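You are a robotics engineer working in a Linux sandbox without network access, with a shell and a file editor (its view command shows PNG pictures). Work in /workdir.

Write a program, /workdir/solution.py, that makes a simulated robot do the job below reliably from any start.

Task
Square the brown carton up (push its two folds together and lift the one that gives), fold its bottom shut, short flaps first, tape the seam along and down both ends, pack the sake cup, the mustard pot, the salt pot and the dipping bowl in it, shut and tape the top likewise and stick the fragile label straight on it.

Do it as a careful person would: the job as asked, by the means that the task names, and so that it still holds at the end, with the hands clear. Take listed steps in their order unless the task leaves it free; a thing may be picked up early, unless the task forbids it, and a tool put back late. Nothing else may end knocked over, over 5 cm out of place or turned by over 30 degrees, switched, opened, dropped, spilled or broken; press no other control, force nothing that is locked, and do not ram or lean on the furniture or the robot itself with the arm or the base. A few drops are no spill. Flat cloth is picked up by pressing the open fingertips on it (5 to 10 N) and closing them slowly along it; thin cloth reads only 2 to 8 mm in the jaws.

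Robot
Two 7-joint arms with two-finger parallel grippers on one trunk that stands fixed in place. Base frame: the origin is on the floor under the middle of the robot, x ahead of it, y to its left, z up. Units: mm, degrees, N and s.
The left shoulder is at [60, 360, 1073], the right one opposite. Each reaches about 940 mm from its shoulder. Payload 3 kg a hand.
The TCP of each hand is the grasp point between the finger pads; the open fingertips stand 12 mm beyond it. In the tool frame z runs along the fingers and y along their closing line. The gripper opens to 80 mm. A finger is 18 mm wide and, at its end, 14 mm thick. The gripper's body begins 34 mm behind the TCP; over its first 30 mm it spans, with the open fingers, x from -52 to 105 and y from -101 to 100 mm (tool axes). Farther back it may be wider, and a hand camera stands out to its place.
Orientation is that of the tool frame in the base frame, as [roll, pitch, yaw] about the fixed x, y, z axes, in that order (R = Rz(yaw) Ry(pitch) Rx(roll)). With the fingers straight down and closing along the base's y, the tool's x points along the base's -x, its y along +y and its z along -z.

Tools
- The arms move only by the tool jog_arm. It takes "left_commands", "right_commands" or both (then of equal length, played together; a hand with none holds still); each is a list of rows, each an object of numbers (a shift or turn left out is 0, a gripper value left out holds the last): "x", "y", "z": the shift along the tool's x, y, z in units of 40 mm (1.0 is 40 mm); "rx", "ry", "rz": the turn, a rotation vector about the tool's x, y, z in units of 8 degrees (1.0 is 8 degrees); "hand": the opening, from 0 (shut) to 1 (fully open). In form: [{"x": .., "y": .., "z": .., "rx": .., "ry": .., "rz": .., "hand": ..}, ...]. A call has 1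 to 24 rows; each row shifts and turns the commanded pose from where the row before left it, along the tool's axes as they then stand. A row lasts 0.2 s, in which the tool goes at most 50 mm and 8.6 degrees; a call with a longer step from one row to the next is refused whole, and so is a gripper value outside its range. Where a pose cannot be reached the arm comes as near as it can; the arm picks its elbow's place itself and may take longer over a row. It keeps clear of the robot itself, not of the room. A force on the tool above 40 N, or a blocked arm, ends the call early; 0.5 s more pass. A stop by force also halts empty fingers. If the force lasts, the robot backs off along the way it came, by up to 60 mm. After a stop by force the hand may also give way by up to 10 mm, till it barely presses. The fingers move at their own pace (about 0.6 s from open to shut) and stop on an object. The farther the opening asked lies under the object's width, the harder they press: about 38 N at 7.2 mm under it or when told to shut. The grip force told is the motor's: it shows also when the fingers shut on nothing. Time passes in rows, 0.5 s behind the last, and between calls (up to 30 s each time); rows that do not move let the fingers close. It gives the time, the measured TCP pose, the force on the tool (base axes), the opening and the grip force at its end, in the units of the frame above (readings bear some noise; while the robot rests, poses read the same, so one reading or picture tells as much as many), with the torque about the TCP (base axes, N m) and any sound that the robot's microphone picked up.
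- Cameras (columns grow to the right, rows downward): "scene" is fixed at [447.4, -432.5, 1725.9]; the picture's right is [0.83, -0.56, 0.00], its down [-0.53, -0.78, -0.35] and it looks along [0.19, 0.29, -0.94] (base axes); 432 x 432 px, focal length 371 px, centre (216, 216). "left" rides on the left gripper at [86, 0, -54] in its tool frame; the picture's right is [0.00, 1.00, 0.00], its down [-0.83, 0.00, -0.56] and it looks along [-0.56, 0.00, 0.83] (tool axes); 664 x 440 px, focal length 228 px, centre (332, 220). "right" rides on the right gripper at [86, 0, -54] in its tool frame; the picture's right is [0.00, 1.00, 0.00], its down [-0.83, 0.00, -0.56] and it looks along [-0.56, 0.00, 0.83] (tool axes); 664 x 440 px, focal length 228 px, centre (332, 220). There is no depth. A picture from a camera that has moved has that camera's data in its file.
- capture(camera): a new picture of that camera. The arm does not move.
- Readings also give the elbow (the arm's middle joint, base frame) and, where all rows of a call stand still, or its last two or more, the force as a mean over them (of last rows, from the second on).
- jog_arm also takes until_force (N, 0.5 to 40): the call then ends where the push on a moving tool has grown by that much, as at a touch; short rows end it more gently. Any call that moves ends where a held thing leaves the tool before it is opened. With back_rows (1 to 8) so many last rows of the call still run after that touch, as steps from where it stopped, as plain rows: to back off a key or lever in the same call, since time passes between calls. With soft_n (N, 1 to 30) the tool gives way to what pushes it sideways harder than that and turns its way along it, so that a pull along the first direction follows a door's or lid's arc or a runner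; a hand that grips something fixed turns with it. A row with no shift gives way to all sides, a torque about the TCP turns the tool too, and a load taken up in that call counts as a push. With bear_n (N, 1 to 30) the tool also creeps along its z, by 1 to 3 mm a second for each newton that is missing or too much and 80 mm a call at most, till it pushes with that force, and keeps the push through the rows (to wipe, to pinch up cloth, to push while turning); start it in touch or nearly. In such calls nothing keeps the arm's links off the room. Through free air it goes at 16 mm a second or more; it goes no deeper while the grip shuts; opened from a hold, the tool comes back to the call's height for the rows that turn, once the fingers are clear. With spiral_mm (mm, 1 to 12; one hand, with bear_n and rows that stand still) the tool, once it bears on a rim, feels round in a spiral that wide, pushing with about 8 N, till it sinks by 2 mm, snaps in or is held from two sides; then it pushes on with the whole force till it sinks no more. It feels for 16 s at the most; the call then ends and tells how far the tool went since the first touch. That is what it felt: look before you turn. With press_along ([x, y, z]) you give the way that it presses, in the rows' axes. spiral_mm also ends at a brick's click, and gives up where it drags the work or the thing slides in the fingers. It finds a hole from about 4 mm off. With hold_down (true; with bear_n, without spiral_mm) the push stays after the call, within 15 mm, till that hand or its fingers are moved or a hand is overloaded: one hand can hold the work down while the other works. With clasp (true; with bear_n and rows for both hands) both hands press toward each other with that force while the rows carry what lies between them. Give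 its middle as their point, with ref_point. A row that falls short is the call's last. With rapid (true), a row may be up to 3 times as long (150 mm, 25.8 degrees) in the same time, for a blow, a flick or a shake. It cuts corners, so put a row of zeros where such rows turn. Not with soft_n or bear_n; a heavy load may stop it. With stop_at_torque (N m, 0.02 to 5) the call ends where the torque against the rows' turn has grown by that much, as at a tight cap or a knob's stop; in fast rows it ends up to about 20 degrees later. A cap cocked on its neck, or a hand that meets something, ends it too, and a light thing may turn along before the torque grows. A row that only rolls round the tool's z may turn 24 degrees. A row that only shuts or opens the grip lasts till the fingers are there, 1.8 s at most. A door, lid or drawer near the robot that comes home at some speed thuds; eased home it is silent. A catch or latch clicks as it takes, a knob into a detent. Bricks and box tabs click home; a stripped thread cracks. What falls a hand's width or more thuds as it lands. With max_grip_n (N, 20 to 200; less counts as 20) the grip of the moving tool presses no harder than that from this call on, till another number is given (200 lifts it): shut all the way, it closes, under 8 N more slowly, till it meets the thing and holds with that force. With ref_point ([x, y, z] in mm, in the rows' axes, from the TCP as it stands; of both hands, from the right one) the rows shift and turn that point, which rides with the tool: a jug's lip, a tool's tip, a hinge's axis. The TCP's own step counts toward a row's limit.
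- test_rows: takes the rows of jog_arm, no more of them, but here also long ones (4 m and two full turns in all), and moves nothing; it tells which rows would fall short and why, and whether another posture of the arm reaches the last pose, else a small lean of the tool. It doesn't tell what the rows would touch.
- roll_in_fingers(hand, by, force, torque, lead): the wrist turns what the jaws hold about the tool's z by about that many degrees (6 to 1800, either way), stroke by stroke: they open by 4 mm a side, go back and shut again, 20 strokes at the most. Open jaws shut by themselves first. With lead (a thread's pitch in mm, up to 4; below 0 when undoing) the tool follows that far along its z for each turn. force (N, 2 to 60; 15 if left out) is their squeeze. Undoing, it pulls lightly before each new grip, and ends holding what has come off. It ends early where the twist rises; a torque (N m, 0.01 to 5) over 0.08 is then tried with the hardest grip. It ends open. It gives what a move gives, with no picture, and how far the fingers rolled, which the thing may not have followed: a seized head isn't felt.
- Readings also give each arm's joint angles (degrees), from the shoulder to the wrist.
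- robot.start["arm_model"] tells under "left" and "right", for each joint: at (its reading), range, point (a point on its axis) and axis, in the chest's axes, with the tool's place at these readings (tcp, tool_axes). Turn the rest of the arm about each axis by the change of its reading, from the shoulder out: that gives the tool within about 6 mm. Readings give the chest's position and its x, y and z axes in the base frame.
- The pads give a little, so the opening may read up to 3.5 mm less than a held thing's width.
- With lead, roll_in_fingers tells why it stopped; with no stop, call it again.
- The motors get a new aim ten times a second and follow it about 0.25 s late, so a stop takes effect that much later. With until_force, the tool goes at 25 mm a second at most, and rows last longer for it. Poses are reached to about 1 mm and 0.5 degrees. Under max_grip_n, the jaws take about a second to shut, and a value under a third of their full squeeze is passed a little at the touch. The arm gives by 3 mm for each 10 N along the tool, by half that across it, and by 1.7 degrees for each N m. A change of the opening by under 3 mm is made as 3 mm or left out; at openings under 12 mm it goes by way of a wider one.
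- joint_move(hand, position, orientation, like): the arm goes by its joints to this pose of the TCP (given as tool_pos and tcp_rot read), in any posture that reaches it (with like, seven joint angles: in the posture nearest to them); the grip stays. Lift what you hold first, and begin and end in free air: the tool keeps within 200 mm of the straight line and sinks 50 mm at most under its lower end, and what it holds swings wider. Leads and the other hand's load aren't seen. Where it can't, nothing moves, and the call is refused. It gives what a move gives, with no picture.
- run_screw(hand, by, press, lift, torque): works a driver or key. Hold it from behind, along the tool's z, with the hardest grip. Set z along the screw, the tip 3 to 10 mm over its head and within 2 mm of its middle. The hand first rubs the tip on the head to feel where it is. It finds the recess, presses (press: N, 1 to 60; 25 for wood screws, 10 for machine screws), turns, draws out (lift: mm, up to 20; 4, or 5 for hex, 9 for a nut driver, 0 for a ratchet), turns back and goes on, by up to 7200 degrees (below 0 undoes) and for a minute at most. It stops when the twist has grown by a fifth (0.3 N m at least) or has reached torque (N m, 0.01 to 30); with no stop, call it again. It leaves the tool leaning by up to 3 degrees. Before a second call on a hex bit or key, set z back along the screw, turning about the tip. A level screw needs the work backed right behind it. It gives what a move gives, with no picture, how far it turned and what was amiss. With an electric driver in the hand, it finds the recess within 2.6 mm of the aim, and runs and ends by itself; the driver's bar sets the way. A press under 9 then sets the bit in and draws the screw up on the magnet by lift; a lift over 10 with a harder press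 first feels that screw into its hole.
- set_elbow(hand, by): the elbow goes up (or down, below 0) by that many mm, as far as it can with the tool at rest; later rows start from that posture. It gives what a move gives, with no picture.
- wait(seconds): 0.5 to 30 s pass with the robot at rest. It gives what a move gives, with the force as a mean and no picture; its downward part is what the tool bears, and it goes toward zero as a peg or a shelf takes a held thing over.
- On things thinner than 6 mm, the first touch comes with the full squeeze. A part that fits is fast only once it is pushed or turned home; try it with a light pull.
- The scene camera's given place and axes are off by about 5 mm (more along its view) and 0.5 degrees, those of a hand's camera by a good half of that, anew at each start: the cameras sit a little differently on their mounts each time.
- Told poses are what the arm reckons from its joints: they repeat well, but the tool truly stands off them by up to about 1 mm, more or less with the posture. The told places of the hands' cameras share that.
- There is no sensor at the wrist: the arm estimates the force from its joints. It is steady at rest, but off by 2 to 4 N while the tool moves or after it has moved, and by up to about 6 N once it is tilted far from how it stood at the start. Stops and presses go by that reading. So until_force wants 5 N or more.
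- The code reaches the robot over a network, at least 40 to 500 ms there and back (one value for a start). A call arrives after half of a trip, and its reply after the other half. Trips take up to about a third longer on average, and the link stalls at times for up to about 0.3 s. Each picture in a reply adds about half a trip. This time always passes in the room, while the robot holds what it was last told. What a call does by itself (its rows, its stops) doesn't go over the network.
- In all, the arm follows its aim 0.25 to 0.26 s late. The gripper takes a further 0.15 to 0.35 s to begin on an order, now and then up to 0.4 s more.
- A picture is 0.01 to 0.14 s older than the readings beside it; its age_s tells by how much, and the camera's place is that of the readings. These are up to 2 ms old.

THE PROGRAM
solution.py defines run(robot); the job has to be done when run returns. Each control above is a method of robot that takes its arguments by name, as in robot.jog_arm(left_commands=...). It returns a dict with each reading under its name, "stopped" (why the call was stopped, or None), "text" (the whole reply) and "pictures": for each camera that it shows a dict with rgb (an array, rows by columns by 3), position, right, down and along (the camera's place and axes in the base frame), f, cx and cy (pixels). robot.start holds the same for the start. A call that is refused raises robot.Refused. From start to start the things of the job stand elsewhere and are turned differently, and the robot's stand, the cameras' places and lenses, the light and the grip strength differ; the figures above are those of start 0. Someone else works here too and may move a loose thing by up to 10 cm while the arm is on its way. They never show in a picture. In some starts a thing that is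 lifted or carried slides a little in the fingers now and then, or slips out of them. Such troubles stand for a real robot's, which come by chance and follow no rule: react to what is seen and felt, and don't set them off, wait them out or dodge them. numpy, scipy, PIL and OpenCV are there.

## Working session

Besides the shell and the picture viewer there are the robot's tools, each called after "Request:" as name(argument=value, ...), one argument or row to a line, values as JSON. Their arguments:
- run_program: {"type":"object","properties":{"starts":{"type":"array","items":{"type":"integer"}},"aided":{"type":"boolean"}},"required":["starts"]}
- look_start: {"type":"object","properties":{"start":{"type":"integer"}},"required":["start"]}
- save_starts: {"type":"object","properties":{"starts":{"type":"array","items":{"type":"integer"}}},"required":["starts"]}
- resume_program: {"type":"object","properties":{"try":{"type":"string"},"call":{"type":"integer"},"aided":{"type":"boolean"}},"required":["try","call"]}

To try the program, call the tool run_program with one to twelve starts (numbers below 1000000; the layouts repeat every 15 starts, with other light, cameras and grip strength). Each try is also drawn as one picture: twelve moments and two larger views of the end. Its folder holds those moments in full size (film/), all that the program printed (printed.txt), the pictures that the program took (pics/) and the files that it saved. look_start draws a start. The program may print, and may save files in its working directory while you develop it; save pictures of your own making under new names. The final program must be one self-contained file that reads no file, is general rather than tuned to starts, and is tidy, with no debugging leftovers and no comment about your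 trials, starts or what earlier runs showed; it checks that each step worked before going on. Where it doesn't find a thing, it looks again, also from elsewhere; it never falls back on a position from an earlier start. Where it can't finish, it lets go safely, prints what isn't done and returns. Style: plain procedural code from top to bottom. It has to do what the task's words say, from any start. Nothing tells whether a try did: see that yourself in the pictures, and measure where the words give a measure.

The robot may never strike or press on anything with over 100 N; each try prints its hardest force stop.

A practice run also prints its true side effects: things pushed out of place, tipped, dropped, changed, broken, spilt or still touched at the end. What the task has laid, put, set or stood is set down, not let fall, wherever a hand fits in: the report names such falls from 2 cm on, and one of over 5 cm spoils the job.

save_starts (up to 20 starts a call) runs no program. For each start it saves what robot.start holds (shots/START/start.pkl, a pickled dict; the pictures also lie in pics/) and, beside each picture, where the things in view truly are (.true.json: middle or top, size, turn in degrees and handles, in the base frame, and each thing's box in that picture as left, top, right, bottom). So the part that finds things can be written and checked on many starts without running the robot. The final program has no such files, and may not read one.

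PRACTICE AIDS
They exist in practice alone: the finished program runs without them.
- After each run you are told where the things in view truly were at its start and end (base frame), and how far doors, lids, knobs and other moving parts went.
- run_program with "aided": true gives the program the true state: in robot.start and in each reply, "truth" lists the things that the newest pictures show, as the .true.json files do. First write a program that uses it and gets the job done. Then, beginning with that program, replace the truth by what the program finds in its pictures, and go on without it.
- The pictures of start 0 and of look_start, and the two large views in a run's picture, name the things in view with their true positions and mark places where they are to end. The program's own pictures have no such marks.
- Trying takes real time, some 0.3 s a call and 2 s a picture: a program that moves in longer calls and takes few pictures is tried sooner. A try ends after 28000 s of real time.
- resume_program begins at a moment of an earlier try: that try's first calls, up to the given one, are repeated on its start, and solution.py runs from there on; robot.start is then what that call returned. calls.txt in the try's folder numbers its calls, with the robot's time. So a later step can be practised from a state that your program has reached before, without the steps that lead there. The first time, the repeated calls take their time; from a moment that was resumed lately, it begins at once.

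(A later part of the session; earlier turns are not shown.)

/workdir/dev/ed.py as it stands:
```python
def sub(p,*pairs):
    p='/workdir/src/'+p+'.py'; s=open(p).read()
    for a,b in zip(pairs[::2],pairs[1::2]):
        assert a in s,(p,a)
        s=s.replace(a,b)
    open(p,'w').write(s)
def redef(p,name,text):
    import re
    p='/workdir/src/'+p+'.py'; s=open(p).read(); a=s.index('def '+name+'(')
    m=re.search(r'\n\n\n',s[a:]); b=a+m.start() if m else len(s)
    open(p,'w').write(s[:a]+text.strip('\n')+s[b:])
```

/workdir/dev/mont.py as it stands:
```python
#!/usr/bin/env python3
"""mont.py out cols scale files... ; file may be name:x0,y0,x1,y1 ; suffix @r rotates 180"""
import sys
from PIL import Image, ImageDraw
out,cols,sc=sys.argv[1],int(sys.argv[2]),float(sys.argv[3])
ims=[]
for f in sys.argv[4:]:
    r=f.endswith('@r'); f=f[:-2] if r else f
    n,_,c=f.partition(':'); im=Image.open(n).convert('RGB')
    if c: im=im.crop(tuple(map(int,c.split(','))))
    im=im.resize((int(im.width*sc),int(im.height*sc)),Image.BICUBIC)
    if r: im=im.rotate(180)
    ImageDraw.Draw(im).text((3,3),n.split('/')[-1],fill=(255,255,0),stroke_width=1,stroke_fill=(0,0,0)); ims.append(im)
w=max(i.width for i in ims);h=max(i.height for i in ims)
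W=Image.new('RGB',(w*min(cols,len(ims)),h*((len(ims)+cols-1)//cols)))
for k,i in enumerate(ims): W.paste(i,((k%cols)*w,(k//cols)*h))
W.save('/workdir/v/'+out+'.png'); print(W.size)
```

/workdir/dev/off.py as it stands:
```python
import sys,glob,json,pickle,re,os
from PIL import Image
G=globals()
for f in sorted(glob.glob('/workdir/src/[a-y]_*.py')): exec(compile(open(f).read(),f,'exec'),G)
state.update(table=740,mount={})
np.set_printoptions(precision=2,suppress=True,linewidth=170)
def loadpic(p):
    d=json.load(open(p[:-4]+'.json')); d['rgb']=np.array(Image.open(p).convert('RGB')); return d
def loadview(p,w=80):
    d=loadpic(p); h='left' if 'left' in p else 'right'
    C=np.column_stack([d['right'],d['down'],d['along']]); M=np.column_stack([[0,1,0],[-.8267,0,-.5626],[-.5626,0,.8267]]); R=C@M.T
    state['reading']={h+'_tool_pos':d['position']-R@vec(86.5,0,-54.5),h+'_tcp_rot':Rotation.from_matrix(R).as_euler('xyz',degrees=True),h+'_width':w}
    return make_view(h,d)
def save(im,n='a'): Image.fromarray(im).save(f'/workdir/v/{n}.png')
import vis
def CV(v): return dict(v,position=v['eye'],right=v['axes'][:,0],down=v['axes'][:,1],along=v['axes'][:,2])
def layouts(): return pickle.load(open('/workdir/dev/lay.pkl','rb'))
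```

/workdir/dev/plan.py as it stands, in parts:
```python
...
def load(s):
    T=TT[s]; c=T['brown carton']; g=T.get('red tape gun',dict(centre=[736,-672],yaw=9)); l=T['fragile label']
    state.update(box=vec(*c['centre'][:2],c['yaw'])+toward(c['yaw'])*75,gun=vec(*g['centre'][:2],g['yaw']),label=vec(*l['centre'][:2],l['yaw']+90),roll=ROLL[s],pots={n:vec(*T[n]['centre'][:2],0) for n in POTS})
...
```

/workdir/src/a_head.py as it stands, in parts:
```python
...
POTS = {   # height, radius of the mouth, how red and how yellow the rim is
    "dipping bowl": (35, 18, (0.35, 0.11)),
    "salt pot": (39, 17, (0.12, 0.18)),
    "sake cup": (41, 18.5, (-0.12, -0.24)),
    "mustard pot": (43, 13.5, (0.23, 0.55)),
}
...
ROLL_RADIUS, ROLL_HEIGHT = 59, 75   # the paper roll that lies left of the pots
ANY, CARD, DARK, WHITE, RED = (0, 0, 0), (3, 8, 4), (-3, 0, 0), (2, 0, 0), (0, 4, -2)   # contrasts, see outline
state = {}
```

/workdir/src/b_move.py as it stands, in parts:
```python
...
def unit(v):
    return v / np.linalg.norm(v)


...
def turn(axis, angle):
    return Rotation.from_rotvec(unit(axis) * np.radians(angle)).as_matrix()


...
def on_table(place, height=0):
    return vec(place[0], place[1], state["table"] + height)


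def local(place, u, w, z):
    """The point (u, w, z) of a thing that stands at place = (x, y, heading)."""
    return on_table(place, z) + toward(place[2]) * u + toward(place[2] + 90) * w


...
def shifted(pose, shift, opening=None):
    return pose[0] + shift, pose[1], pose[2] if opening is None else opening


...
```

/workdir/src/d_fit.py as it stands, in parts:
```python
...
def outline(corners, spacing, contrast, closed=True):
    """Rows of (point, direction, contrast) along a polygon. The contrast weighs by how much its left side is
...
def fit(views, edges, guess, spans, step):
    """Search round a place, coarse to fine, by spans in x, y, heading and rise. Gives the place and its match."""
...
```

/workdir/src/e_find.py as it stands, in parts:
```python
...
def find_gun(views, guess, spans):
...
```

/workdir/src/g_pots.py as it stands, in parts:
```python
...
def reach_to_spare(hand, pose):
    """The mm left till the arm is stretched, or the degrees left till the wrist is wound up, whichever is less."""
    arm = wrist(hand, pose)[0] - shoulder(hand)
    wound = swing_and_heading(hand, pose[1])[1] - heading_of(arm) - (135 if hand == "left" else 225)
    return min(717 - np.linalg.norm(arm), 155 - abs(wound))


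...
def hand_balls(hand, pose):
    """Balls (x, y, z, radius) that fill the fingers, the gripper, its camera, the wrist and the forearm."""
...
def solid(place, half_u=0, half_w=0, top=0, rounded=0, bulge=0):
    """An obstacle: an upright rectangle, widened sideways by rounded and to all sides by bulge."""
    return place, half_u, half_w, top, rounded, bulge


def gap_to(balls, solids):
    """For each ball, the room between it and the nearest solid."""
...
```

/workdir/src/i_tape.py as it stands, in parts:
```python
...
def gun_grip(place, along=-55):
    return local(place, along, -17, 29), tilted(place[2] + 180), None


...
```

```bash
cd /workdir; python3 dev/mont.py a 2 1 $(ls runs/055_start1/pics/*right.png | tail -3 | head -2); grep -B3 -A3 "left the tool" runs/04*/log.txt | cut -c1-220 | sed 's/stopped in row/SR/; s/(the readings[^)]*)//' | head -20; cd dev; python3 - <<'E'
import pickle,numpy as np
L=pickle.load(open('lay.pkl','rb')); T=pickle.load(open('truth.pkl','rb'))
print(type(L), list(L.items())[0] if isinstance(L,dict) else L[0])
print(type(T),len(T))
E
```

```text
(1328, 440)
runs/046_start13/log.txt-   find_pot ['mustard pot'] -> [637.   37.5   0. ]
runs/046_start13/log.txt-182 pick_pot:13 R[-1,-3,1]w72  C[600,-259,792]/85/90 bt=-39
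runs/046_start13/log.txt-183 pick_pot:13 R[-1,-2,1]w54  C[600,-259,792]/85/90 bt=-39 must[636,36,761]
runs/046_start13/log.txt:184 pick_pot:14 R[0,-2,1]w50 SR 5 (right hand): the held thing left the tool; the commanded pose is now the measured one C[600,-259,792]/85/90 bt=-39 must[643,33,761]
runs/046_start13/log.txt-run:1163 pack_pots:1053 set_in:1021 fetch_pot:1004 w:1149 pick_pot:635 move_one:183 move:176 require:110
runs/046_start13/log.txt-185 run:13 cap left C[600,-259,792]/85/90 bt=-39
runs/046_start13/log.txt-186 run:13 cap right C[600,-259,792]/85/90 bt=-39
<class 'dict'> (0, ({'brown carton': {'name': 'brown carton', 'centre': [759.0, -274.0, 742.0], 'size': [210.0, 101.0, 4.0], 'yaw': -83.0, 'tilt': 0, 'foot_top_z': [740.0, 743.0]}, 'sake cup': {'name': 'sake cup', 'centre': [710.0, 59.0, 760.0], 'size': [51.0, 51.0, 41.0], 'yaw': 129.0, 'tilt': 0, 'foot_top_z': [740.0, 781.0]}, 'brown carton inside': {'name': 'brown carton inside', 'top': [715.0, -280.0, 818.0], 'size': [198.0, 138.0], 'yaw': -83.0}, 'mustard pot': {'name': 'mustard pot', 'centre': [655.0, 155.0, 761.0], 'size': [55.0, 55.0, 43.0], 'yaw': -132.0, 'tilt': 0, 'foot_top_z': [740.0, 783.0]}, 'salt pot': {'name': 'salt pot', 'centre': [787.0, -99.0, 759.0], 'size': [55.0, 55.0, 39.0], 'yaw': -110.0, 'tilt': 0, 'foot_top_z': [740.0, 779.0]}, 'dipping bowl': {'name': 'dipping bowl', 'centre': [639.0, -90.0, 757.0], 'size': [55.0, 55.0, 35.0], 'yaw': -165.0, 'tilt': 0, 'foot_top_z': [740.0, 775.0]}, 'fragile label': {'name': 'fragile label', 'centre': [831.0, 96.0, 815.0], 'size': [76.0, 114.0, 0.0], 'yaw': -88.0, 'tilt': 0, 'foot_top_z': [814.0, 816.0]}, 'brown carton back bottom flap': {'name': 'brown carton back bottom flap', 'centre': [689.0, -434.0, 751.0], 'handles': [[664.0, -471.0, 751.0]], 'moves':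 'turns', 'axis': [0.12, -0.99, 0.0], 'pivot': [727.0, -429.0, 751.0], 'now': 0.0, 'shut_open': [90.0, 0.0]}, 'brown carton front bottom flap': {'name': 'brown carton front bottom flap', 'centre': [671.0, -285.0, 742.0], 'handles': [[637.0, -255.0, 742.0]], 'moves': 'turns', 'axis': [-0.12, 0.99, 0.0], 'pivot': [709.0, -280.0, 742.0], 'now': 0.0, 'shut_open': [90.0, 0.0]}, 'brown carton left bottom flap': {'name': 'brown carton left bottom flap', 'centre': [671.0, -255.0, 748.0], 'handles': [[644.0, -282.0, 749.0]], 'moves': 'turns', 'axis': [0.12, -0.99, 0.03], 'pivot': [709.0, -250.0, 748.0], 'now': 0.0, 'shut_open': [90.0, 0.0]}, 'brown carton back wall': {'name': 'brown carton back wall', 'centre': [777.0, -423.0, 751.0], 'moves': 'turns', 'axis': [-0.99, -0.12, 0.0], 'pivot': [791.0, -527.0, 749.0], 'now': 178.0, 'shut_open': [90.0, 0.0]}, 'brown carton left wall': {'name': 'brown carton left wall', 'centre': [755.0, -244.0, 748.0], 'moves': 'turns', 'axis': [-0.99, -0.12, 0.0], 'pivot': [764.0, -319.0, 749.0], 'now': 2.0, 'shut_open': [90.0, 0.0]}, 'label feeder': {'name': 'label feeder', 'centre': [857.0, 97.0, 777.0], 'size': [120.0, 118.0, 75.0], 'yaw': -88.0, 'tilt': 0, 'foot_top_z': [740.0, 815.0]}, 'brown carton back top flap': {'name': 'brown carton back top flap', 'centre': [866.0, -412.0, 751.0], 'handles': [[895.0, -408.0, 751.0]], 'moves': 'turns', 'axis': [-0.12, 0.99, 0.0], 'pivot': [828.0, -417.0, 751.0], 'now': 0.0, 'shut_open': [90.0, 0.0]}, 'brown carton left top flap': {'name': 'brown carton left top flap', 'centre': [839.0, -234.0, 748.0], 'handles': [[869.0, -230.0, 748.0]], 'moves': 'turns', 'axis': [-0.12, 0.99, -0.03], 'pivot': [802.0, -238.0, 748.0], 'now': 0.0, 'shut_open': [90.0, 0.0]}, 'brown carton front top flap': {'name': 'brown carton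 front top flap', 'centre': [847.0, -263.0, 742.0], 'handles': [[877.0, -259.0, 742.0]], 'moves': 'turns', 'axis': [0.12, -0.99, 0.0], 'pivot': [809.0, -268.0, 742.0], 'now': 0.0, 'shut_open': [90.0, 0.0]}, 'red tape gun': {'name': 'red tape gun', 'centre': [892.0, -603.0, 769.0], 'size': [307.0, 125.0, 58.0], 'yaw': -3.0, 'tilt': 0, 'foot_top_z': [740.0, 798.0], 'handles': [[798.0, -615.0, 769.0]]}}, [{'position': [505.0, 99.5, 1124.8], 'right': [0.0002, 1.0, -0.0011], 'down': [0.8267, 0.0004, 0.5626], 'along': [0.5626, -0.0011, -0.8267], 'f': 227.8, 'cx': 332.0, 'cy': 220.0, 'age_s': 0.035, 'rgb': array([[[106,  93,  79],
        [111, 100,  87],
        [115, 105,  94],
        ...,
        [ 78,  71,  64],
        [ 60,  53,  44],
        [ 71,  65,  57]],

       [[100,  87,  71],
        [107,  95,  81],
        [114, 103,  91],
        ...,
        [ 87,  79,  71],
        [110, 104,  95],
        [140, 136, 127]],

       [[ 96,  83,  66],
        [103,  90,  76],
        [112, 100,  88],
        ...,
        [153, 145, 136],
        [195, 188, 179],
        [230, 224, 216]],

       ...,

       [[191, 189, 185],
        [191, 186, 183],
        [191, 186, 184],
        ...,
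        [177, 170, 164],
        [178, 172, 165],
        [177, 170, 164]],

       [[191, 188, 184],
        [191, 186, 183],
        [192, 187, 186],
        ...,
        [177, 169, 163],
        [178, 171, 165],
        [178, 172, 164]],

       [[194, 190, 186],
        [194, 189, 186],
        [195, 189, 188],
        ...,
        [175, 168, 162],
        [176, 168, 162],
        [178, 171, 165]]], shape=(440, 664, 3), dtype=uint8), 'hand': 'left', 'clear': array([[1, 1, 1, ..., 1, 1, 1],
       [1, 1, 1, ..., 1, 1, 1],
       [1, 1, 1, ..., 1, 1, 1],
       ...,
       [0, 0, 0, ..., 0, 0, 0],
       [0, 0, 0, ..., 0, 0, 0],
       [0, 0, 0, ..., 0, 0, 0]], shape=(440, 664), dtype=uint8), 'eye': array([ 503.68236068,   96.55788241, 1124.96779311]), 'axes': array([[-0.00251129,  0.82495737,  0.56514664],
       [ 0.99999224,  0.00387482, -0.00136862],
       [-0.00328448,  0.56513871, -0.82496079]])}, {'position': [420.9, -288.1, 1099.7], 'right': [-0.001, 1.0, -0.0014], 'down': [0.8263, 0.0016, 0.5633], 'along': [0.5633, -0.0006, -0.8263], 'f': 227.8, 'cx': 332.0, 'cy': 220.0, 'age_s': 0.03, 'rgb': array([[[163, 144, 123],
        [161, 140, 120],
        [164, 142, 121],
        ...,
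        [199, 185, 171],
        [199, 186, 171],
        [207, 193, 177]],

       [[163, 144, 124],
        [163, 142, 124],
        [166, 144, 124],
        ...,
        [197, 184, 169],
        [196, 182, 167],
        [200, 186, 172]],

       [[164, 144, 127],
        [166, 146, 128],
        [166, 145, 126],
        ...,
        [196, 183, 168],
        [231, 218, 203],
        [239, 226, 211]],

       ...,

       [[139, 128, 122],
        [142, 132, 126],
        [141, 131, 125],
        ...,
        [192, 184, 181],
        [191, 183, 180],
        [190, 181, 178]],

       [[139, 129, 122],
        [140, 130, 125],
        [141, 131, 125],
        ...,
        [189, 181, 179],
        [190, 182, 179],
        [191, 184, 181]],

       [[140, 130, 125],
        [141, 131, 126],
        [141, 130, 126],
        ...,
        [192, 185, 182],
        [193, 184, 182],
        [195, 187, 184]]], shape=(440, 664, 3), dtype=uint8), 'hand': 'right', 'clear': array([[1, 1, 1, ..., 1, 1, 1],
       [1, 1, 1, ..., 1, 1, 1],
       [1, 1, 1, ..., 1, 1, 1],
       ...,
       [0, 0, 0, ..., 0, 0, 0],
       [0, 0, 0, ..., 0, 0, 0],
       [0, 0, 0, ..., 0, 0, 0]], shape=(440, 664), dtype=uint8), 'eye': array([ 418.70708784, -287.23203527, 1102.96099042]), 'axes': array([[-1.77943858e-03,  8.26150498e-01,  5.63517318e-01],
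       [ 9.99999904e-01,  1.47940336e-03,  9.60624568e-04],
       [-4.29913701e-05,  5.63519573e-01, -8.26151456e-01]])}, {'position': [599.4, 181.3, 1100.2], 'right': [0.0023, 1.0, -0.0026], 'down': [0.9259, -0.0011, 0.3777], 'along': [0.3777, -0.0033, -0.9259], 'f': 227.8, 'cx': 332.0, 'cy': 220.0, 'age_s': 0.024, 'rgb': array([[[101,  93,  83],
        [101,  93,  83],
        [100,  91,  82],
        ...,
        [179, 139, 105],
        [182, 142, 106],
        [202, 160, 122]],

       [[104,  95,  83],
        [106,  97,  86],
        [106,  93,  83],
        ...,
        [180, 139, 106],
        [180, 139, 104],
        [184, 143, 107]],

       [[106,  95,  81],
        [112,  98,  83],
        [113,  96,  79],
        ...,
        [183, 142, 108],
        [182, 141, 107],
        [177, 138, 104]],

       ...,

       [[220, 217, 219],
        [220, 217, 217],
        [220, 217, 218],
        ...,
        [223, 218, 217],
        [224, 219, 219],
        [224, 220, 220]],

       [[221, 217, 218],
        [222, 218, 219],
        [219, 217, 216],
        ...,
        [224, 220, 218],
        [224, 220, 219],
        [222, 219, 218]],

       [[220, 216, 217],
        [221, 218, 218],
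        [217, 215, 214],
        ...,
        [224, 221, 220],
        [224, 220, 219],
        [224, 219, 218]]], shape=(440, 664, 3), dtype=uint8), 'hand': 'left', 'clear': array([[1, 1, 1, ..., 1, 1, 1],
       [1, 1, 1, ..., 1, 1, 1],
       [1, 1, 1, ..., 1, 1, 1],
       ...,
       [0, 0, 0, ..., 0, 0, 0],
       [0, 0, 0, ..., 0, 0, 0],
       [0, 0, 0, ..., 0, 0, 0]], shape=(440, 664), dtype=uint8), 'eye': array([ 598.13951783,  178.36130634, 1100.64342207]), 'axes': array([[-8.07456795e-04,  9.24733611e-01,  3.80552870e-01],
       [ 9.99996830e-01,  2.38161381e-03, -3.57323308e-03],
       [-4.17059189e-03,  3.80541319e-01, -9.24730107e-01]])}, {'position': [599.8, -349.7, 1100.1], 'right': [0.0005, 1.0, 0.0006], 'down': [0.9265, -0.0006, 0.3763], 'along': [0.3763, 0.0003, -0.9265], 'f': 227.8, 'cx': 332.0, 'cy': 220.0, 'age_s': 0.048, 'rgb': array([[[165, 130, 111],
        [165, 130, 113],
        [175, 142, 124],
        ...,
        [255, 249, 244],
        [255, 250, 244],
        [255, 250, 244]],

       [[168, 131, 113],
        [169, 133, 114],
        [172, 138, 119],
        ...,
        [255, 249, 245],
        [255, 250, 245],
        [255, 248, 243]],

       [[170, 132, 115],
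        [169, 132, 114],
        [168, 133, 114],
        ...,
        [254, 248, 244],
        [255, 251, 245],
        [255, 251, 246]],

       ...,

       [[184, 175, 175],
        [184, 176, 177],
        [183, 176, 176],
        ...,
        [211, 204, 204],
        [210, 203, 202],
        [211, 204, 204]],

       [[183, 176, 175],
        [183, 176, 175],
        [184, 177, 177],
        ...,
        [210, 203, 202],
        [210, 204, 203],
        [211, 205, 205]],

       [[183, 177, 177],
        [185, 177, 177],
        [184, 178, 178],
        ...,
        [210, 203, 202],
        [208, 202, 202],
        [208, 201, 201]]], shape=(440, 664, 3), dtype=uint8), 'hand': 'right', 'clear': array([[1, 1, 1, ..., 1, 1, 1],
       [1, 1, 1, ..., 1, 1, 1],
       [1, 1, 1, ..., 1, 1, 1],
       ...,
       [0, 0, 0, ..., 0, 0, 0],
       [0, 0, 0, ..., 0, 0, 0],
       [0, 0, 0, ..., 0, 0, 0]], shape=(440, 664), dtype=uint8), 'eye': array([ 598.34593765, -348.83563017, 1103.75159077]), 'axes': array([[ 2.43809303e-05,  9.26399972e-01,  3.76546520e-01],
       [ 9.99998235e-01, -7.20835543e-04,  1.86003881e-03],
       [ 2.09083744e-03,  3.76545948e-01, -9.26397904e-01]])}, {'position': [639.7, 90.2, 1040.6], 'right': [1.0, 0.0011, -0.0001], 'down': [0.001, -0.9126, 0.4089], 'along': [0.0004, -0.4089, -0.9126], 'f': 227.8, 'cx': 332.0, 'cy': 220.0, 'age_s': 0.04, 'rgb': array([[[134, 129, 115],
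        [136, 129, 117],
        [134, 127, 115],
        ...,
        [ 98,  84,  61],
        [ 95,  82,  59],
        [ 90,  77,  56]],

       [[132, 126, 113],
        [130, 124, 110],
        [121, 115, 102],
        ...,
        [100,  84,  61],
        [ 97,  83,  60],
        [ 96,  81,  61]],

       [[135, 125, 111],
        [128, 119, 104],
        [113, 105,  91],
        ...,
        [101,  85,  64],
        [100,  83,  61],
        [101,  84,  63]],

       ...,

       [[205, 199, 199],
        [202, 199, 196],
        [203, 201, 197],
        ...,
        [193, 188, 183],
        [191, 186, 181],
        [189, 183, 179]],

       [[202, 196, 196],
        [201, 197, 195],
        [203, 200, 197],
        ...,
        [194, 187, 183],
        [194, 187, 182],
        [195, 188, 184]],

       [[200, 196, 195],
        [205, 201, 201],
        [205, 201, 200],
        ...,
        [193, 186, 184],
        [194, 186, 182],
        [197, 188, 184]]], shape=(440, 664, 3), dtype=uint8), 'hand': 'left', 'clear': array([[1, 1, 1, ..., 1, 1, 1],
       [1, 1, 1, ..., 1, 1, 1],
       [1, 1, 1, ..., 1, 1, 1],
       ...,
       [0, 0, 0, ..., 0, 0, 0],
       [0, 0, 0, ..., 0, 0, 0],
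       [0, 0, 0, ..., 0, 0, 0]], shape=(440, 664), dtype=uint8), 'eye': array([ 636.75596906,   91.46459067, 1040.99331677]), 'axes': array([[ 9.99990580e-01,  4.47018461e-03,  1.33225189e-04],
       [ 4.15252403e-03, -9.11325766e-01, -4.11712623e-01],
       [-1.77515771e-03,  4.11708659e-01, -9.11334630e-01]])}, {'position': [640.0, -259.2, 1040.3], 'right': [0.8671, 0.4982, -0.0021], 'down': [0.455, -0.7901, 0.4108], 'along': [0.203, -0.3571, -0.9118], 'f': 227.8, 'cx': 332.0, 'cy': 220.0, 'age_s': 0.027, 'rgb': array([[[127, 118, 104],
        [122, 113, 100],
        [124, 115, 103],
        ...,
        [ 73,  60,  42],
        [ 74,  60,  42],
        [ 77,  63,  45]],

       [[114, 105,  92],
        [115, 107,  95],
        [117, 108,  97],
        ...,
        [ 77,  62,  44],
        [ 77,  62,  44],
        [ 79,  65,  46]],

       [[109, 102,  89],
        [113, 104,  92],
        [117, 107,  96],
        ...,
        [ 81,  66,  48],
        [ 82,  66,  48],
        [ 84,  68,  49]],

       ...,

       [[159, 153, 151],
        [159, 154, 152],
        [160, 153, 151],
        ...,
        [168, 160, 158],
        [167, 159, 157],
        [166, 159, 156]],

       [[157, 149, 149],
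        [158, 153, 152],
        [158, 153, 151],
        ...,
        [166, 159, 156],
        [166, 159, 157],
        [168, 161, 158]],

       [[158, 151, 150],
        [159, 152, 151],
        [160, 153, 153],
        ...,
        [165, 157, 156],
        [166, 157, 156],
        [169, 160, 158]]], shape=(440, 664, 3), dtype=uint8), 'hand': 'right', 'clear': array([[1, 1, 1, ..., 1, 1, 1],
       [1, 1, 1, ..., 1, 1, 1],
       [1, 1, 1, ..., 1, 1, 1],
       ...,
       [0, 0, 0, ..., 0, 0, 0],
       [0, 0, 0, ..., 0, 0, 0],
       [0, 0, 0, ..., 0, 0, 0]], shape=(440, 664), dtype=uint8), 'eye': array([ 639.96470554, -257.38614867, 1043.89238996]), 'axes': array([[ 8.66836967e-01,  4.54841366e-01,  2.04473507e-01],
       [ 4.98661467e-01, -7.90065297e-01, -3.56532225e-01],
       [-6.27942861e-04,  4.11042369e-01, -9.11692967e-01]])}, {'position': [779.5, 159.7, 1060.5], 'right': [-0.0038, -1.0, 0.0023], 'down': [-0.9974, 0.004, 0.0718], 'along': [-0.0718, -0.002, -0.9974], 'f': 227.8, 'cx': 332.0, 'cy': 220.0, 'age_s': 0.043, 'rgb': array([[[ 93,  76,  55],
        [ 69,  55,  36],
        [ 58,  46,  30],
        ...,
        [239, 232, 220],
        [239, 232, 220],
        [241, 233, 222]],

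       [[ 96,  80,  58],
        [ 68,  54,  37],
        [ 55,  43,  28],
        ...,
        [240, 234, 221],
        [240, 234, 222],
        [239, 232, 219]],

       [[102,  87,  65],
        [ 72,  56,  39],
        [ 53,  39,  24],
        ...,
        [242, 235, 223],
        [243, 236, 224],
        [242, 234, 222]],

       ...,

       [[136, 127, 120],
        [135, 127, 120],
        [134, 126, 119],
        ...,
        [125, 114, 104],
        [126, 115, 105],
        [124, 113, 104]],

       [[138, 129, 121],
        [136, 127, 120],
        [136, 129, 121],
        ...,
        [125, 116, 106],
        [127, 117, 105],
        [125, 115, 106]],

       [[144, 133, 125],
        [140, 129, 122],
        [139, 130, 122],
        ...,
        [125, 117, 106],
        [126, 115, 106],
        [125, 112, 106]]], shape=(440, 664, 3), dtype=uint8), 'hand': 'left', 'clear': array([[1, 1, 1, ..., 1, 1, 1],
       [1, 1, 1, ..., 1, 1, 1],
       [1, 1, 1, ..., 1, 1, 1],
       ...,
       [0, 0, 0, ..., 0, 0, 0],
       [0, 0, 0, ..., 0, 0, 0],
       [0, 0, 0, ..., 0, 0, 0]], shape=(440, 664), dtype=uint8), 'eye': array([ 780.5678391 ,  162.64045285, 1061.29647271]), 'axes': array([[-3.58564640e-04, -9.97181093e-01, -7.48744229e-02],
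       [-1.00000838e+00,  5.34694067e-04, -1.71779847e-03],
       [ 1.77096885e-03,  7.48820501e-02, -9.97174424e-01]])}, {'position': [780.4, -379.8, 1059.7], 'right': [-0.0063, -1.0, 0.0022], 'down': [-0.9969, 0.0065, 0.0786], 'along': [-0.0786, -0.0017, -0.9969], 'f': 227.8, 'cx': 332.0, 'cy': 220.0, 'age_s': 0.021, 'rgb': array([[[219, 209, 198],
        [222, 212, 200],
        [224, 212, 199],
        ...,
        [113,  95,  64],
        [113,  93,  63],
        [117,  97,  67]],

       [[220, 210, 197],
        [220, 210, 197],
        [222, 210, 197],
        ...,
        [113,  93,  63],
        [113,  93,  63],
        [116,  97,  66]],

       [[224, 213, 200],
        [222, 210, 197],
        [224, 212, 199],
        ...,
        [112,  92,  63],
        [112,  92,  62],
        [117,  98,  66]],

       ...,

       [[ 79,  66,  54],
        [ 81,  68,  55],
        [ 82,  70,  57],
        ...,
        [133, 121, 114],
        [132, 120, 112],
        [134, 122, 115]],

       [[ 80,  67,  55],
        [ 79,  65,  54],
        [ 80,  67,  56],
        ...,
        [132, 121, 115],
        [132, 120, 114],
        [135, 123, 116]],

       [[ 77,  63,  52],
        [ 79,  65,  55],
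        [ 84,  70,  59],
        ...,
        [132, 121, 115],
        [132, 120, 114],
        [134, 122, 115]]], shape=(440, 664, 3), dtype=uint8), 'hand': 'right', 'clear': array([[1, 1, 1, ..., 1, 1, 1],
       [1, 1, 1, ..., 1, 1, 1],
       [1, 1, 1, ..., 1, 1, 1],
       ...,
       [0, 0, 0, ..., 0, 0, 0],
       [0, 0, 0, ..., 0, 0, 0],
       [0, 0, 0, ..., 0, 0, 0]], shape=(440, 664), dtype=uint8), 'eye': array([ 780.67722042, -380.65871257, 1063.62181771]), 'axes': array([[-0.00629733, -0.99687832, -0.07887465],
       [-0.99999534,  0.00662121, -0.00325847],
       [ 0.00376485,  0.07886446, -0.99687443]])}, {'position': [699.3, 250.4, 1010.6], 'right': [0.4988, 0.8668, 0.0003], 'down': [0.8641, -0.4973, 0.0781], 'along': [0.0679, -0.0387, -0.9969], 'f': 227.8, 'cx': 332.0, 'cy': 220.0, 'age_s': 0.034, 'rgb': array([[[ 80,  76,  67],
        [ 89,  83,  75],
        [116, 108,  99],
        ...,
        [169, 152, 123],
        [170, 151, 125],
        [169, 151, 122]],

       [[ 72,  67,  60],
        [ 80,  73,  66],
        [108, 100,  93],
        ...,
        [167, 151, 123],
        [170, 152, 125],
        [168, 150, 123]],

       [[ 72,  66,  60],
        [ 78,  70,  63],
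        [ 95,  89,  79],
        ...,
        [170, 152, 125],
        [170, 153, 126],
        [172, 153, 126]],

       ...,

       [[235, 235, 236],
        [236, 236, 236],
        [236, 237, 237],
        ...,
        [245, 245, 245],
        [248, 247, 246],
        [246, 245, 244]],

       [[235, 235, 234],
        [235, 235, 234],
        [234, 235, 235],
        ...,
        [247, 245, 247],
        [247, 248, 247],
        [246, 245, 244]],

       [[240, 239, 238],
        [238, 236, 236],
        [236, 234, 235],
        ...,
        [246, 246, 246],
        [246, 246, 245],
        [246, 246, 244]]], shape=(440, 664, 3), dtype=uint8), 'hand': 'left', 'clear': array([[1, 1, 1, ..., 1, 1, 1],
       [1, 1, 1, ..., 1, 1, 1],
       [1, 1, 1, ..., 1, 1, 1],
       ...,
       [0, 0, 0, ..., 0, 0, 0],
       [0, 0, 0, ..., 0, 0, 0],
       [0, 0, 0, ..., 0, 0, 0]], shape=(440, 664), dtype=uint8), 'eye': array([ 696.91175633,  248.37867106, 1011.39564302]), 'axes': array([[ 4.95817098e-01,  8.65612910e-01,  7.04297906e-02],
       [ 8.68509807e-01, -4.94166300e-01, -4.04673052e-02],
       [-2.50743405e-04,  8.11734979e-02, -9.96654459e-01]])}, {'position': [719.0, -480.1, 1009.8], 'right': [-0.8658, 0.5002, 0.0003], 'down': [0.4989, 0.8635, 0.0733], 'along': [0.0364, 0.0637, -0.9973], 'f': 227.8, 'cx': 332.0, 'cy': 220.0, 'age_s': 0.045, 'rgb': array([[[122, 102,  75],
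        [123, 104,  77],
        [125, 106,  79],
        ...,
        [178, 168, 162],
        [216, 209, 202],
        [215, 207, 199]],

       [[123, 103,  76],
        [122, 103,  77],
        [124, 104,  77],
        ...,
        [193, 184, 177],
        [216, 209, 202],
        [205, 198, 191]],

       [[123, 103,  76],
        [123, 103,  77],
        [123, 104,  76],
        ...,
        [176, 169, 161],
        [184, 177, 170],
        [193, 185, 178]],

       ...,

       [[152, 145, 142],
        [153, 144, 142],
        [150, 141, 140],
        ...,
        [152, 145, 143],
        [153, 145, 143],
        [154, 149, 146]],

       [[152, 145, 141],
        [151, 142, 139],
        [149, 141, 139],
        ...,
        [152, 144, 143],
        [153, 145, 142],
        [154, 149, 145]],

       [[153, 145, 141],
        [151, 143, 140],
        [149, 141, 140],
        ...,
        [154, 146, 144],
        [153, 146, 143],
        [155, 147, 145]]], shape=(440, 664, 3), dtype=uint8), 'hand': 'right', 'clear': array([[1, 1, 1, ..., 1, 1, 1],
       [1, 1, 1, ..., 1, 1, 1],
       [1, 1, 1, ..., 1, 1, 1],
       ...,
       [0, 0, 0, ..., 0, 0, 0],
       [0, 0, 0, ..., 0, 0, 0],
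       [0, 0, 0, ..., 0, 0, 0]], shape=(440, 664), dtype=uint8), 'eye': array([ 718.12066634, -479.89467016, 1013.72160571]), 'axes': array([[-0.86579569,  0.49899486,  0.03518171],
       [ 0.50020392,  0.86342265,  0.0647098 ],
       [ 0.00186484,  0.0735648 , -0.9972788 ]])}], {'left': array([-2.94268384, -0.99627476, -0.87705375, -0.17666259, -0.01576831,
       -0.19887461]), 'right': array([ 0.86556462,  0.02630834, -3.93002872, -0.01522058,  0.08939375,
        0.00690693])}))
<class 'dict'> 15
```

View /workdir/v/a.png

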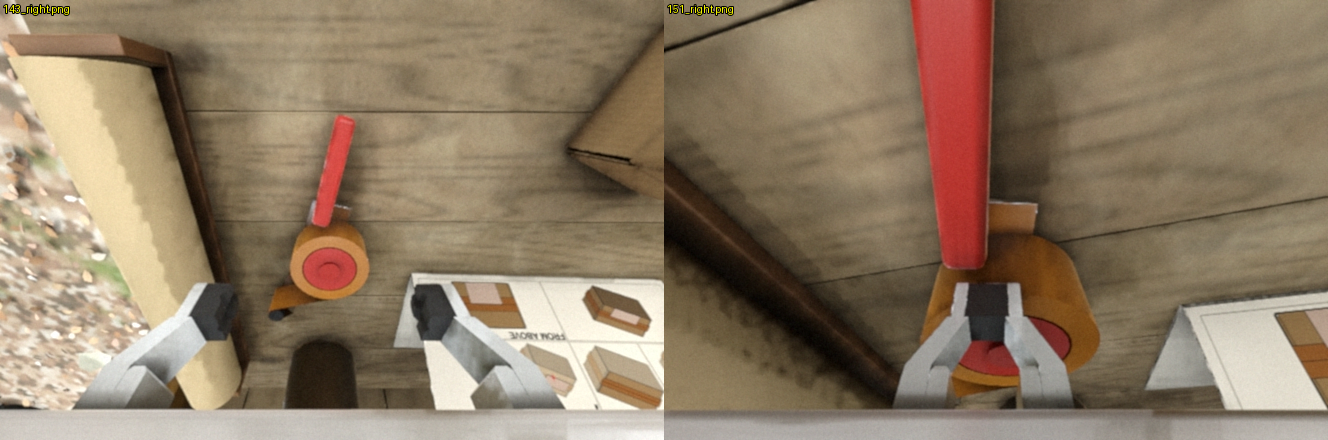

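```bash
cd /workdir/dev; python3 - <<'E'
from ed import *
redef('e_find','find_roll','''
def find_roll(views, beyond, side):
    """The y of a paper roll's axis on that side. If it doesn't show, it is taken to lie right beside the other things."""
    edges = []
    for view in views:
        sight = (view["eye"] - on_table((0, beyond + 100 * side), ROLL_HEIGHT)) * (0, 1, 1)
        angle = np.degrees(np.arccos(ROLL_RADIUS / np.linalg.norm(sight)))
        flanks = [Z * ROLL_HEIGHT + turn(X, flank * angle) @ unit(sight) * ROLL_RADIUS for flank in (1, -1)]
        edges.append(np.vstack([outline([flank - X * 100, flank + X * 100], 15, ANY, False) for flank in flanks]))
    place, score = fit(views, edges, (800, beyond + 125 * side), (0, 65), 2)
    return place[1] if score > 0.65 else beyond + 80 * side
''')
E
python3 - <<'E'
exec(open('/workdir/dev/off.py').read())
import types
state['robot']=types.SimpleNamespace(start=pickle.load(open('/workdir/shots/0/start.pkl','rb')))
for k,(T,views,m) in layouts().items():
    g=find_gun(views[3::2],(820,-540,5),(170,250,55)); lab=T['fragile label']['centre']
    beyond=min(local(g,u,w,0)[1] for u,w in((-153,-28),(150,-60),(36,-46)))
    r=find_roll(views,beyond,-1); l=find_roll(views,max(lab[1]+35,*(T[n]['centre'][1] for n in POTS)),1)
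    S=[solid((850,r,0),170,0,ROLL_HEIGHT,bulge=ROLL_RADIUS)]
    s=''
    for al in (-36,-135):
        p=shifted(gun_grip(g,al),0,56); s+=f" | gap {gap_to(hand_balls('right',p),S).min():.0f} reach {reach_to_spare('right',p):.0f}"
    print(k,g.round(),f'beyond {beyond:.0f} roll {r:.0f} d {r-beyond:.1f} left {l:.0f} span {l-r:.0f}',s)
E
```

```text
0 [ 894. -603.   -3.] beyond -669 roll -801 d -131.5 left 289 span 1090  | gap 19 reach -40 | gap 24 reach 55
1 [ 857. -587.  -13.] beyond -680 roll -801 d -120.5 left 290 span 1090  | gap 44 reach 5 | gap 67 reach 102
2 [ 756. -463.   10.] beyond -518 roll -702 d -184.0 left 388 span 1090  | gap 53 reach 122 | gap 42 reach 134
3 [ 740. -479.   14.] beyond -544 roll -654 d -110.2 left 438 span 1092  | gap -11 reach 132 | gap -16 reach 141
4 [ 775. -390.   10.] beyond -445 roll -603 d -158.5 left 488 span 1091  | gap 27 reach 113 | gap 12 reach 127
5 [ 771. -444.   19.] beyond -521 roll -698 d -177.0 left 386 span 1084  | gap 67 reach 106 | gap 34 reach 143
6 [ 793. -497.   -2.] beyond -563 roll -748 d -184.8 left 336 span 1084  | gap 71 reach 84 | gap 77 reach 122
7 [ 736. -672.    9.] beyond -723 roll -801 d -77.5 left 240 span 1040  | gap -55 reach 73 | gap -17 reach 149
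8 [ 782. -590.   35.] beyond -700 roll -760 d -60.0 left 288 span 1049  | gap -13 reach 47 | gap -67 reach 99
9 [ 791. -553.   24.] beyond -640 roll -751 d -111.5 left 337 span 1089  | gap 12 reach 58 | gap -28 reach 129
10 [ 756. -629.   34.] beyond -738 roll -799 d -61.2 left 288 span 1087  | gap -13 reach 57 | gap -66 reach 103
11 [ 752. -643.   31.] beyond -745 roll -802 d -57.2 left 287 span 1089  | gap -26 reach 57 | gap -71 reach 107
12 [ 785. -420.   -9.] beyond -504 roll -603 d -98.8 left 492 span 1095  | gap 9 reach 107 | gap 34 reach 106
13 [ 822. -479.    1.] beyond -538 roll -654 d -116.5 left 437 span 1091  | gap -6 reach 59 | gap -8 reach 123
14 [ 934. -604.  -16.] beyond -702 roll -803 d -100.5 left 289 span 1092  | gap 32 reach -72 | gap 59 reach 26
```

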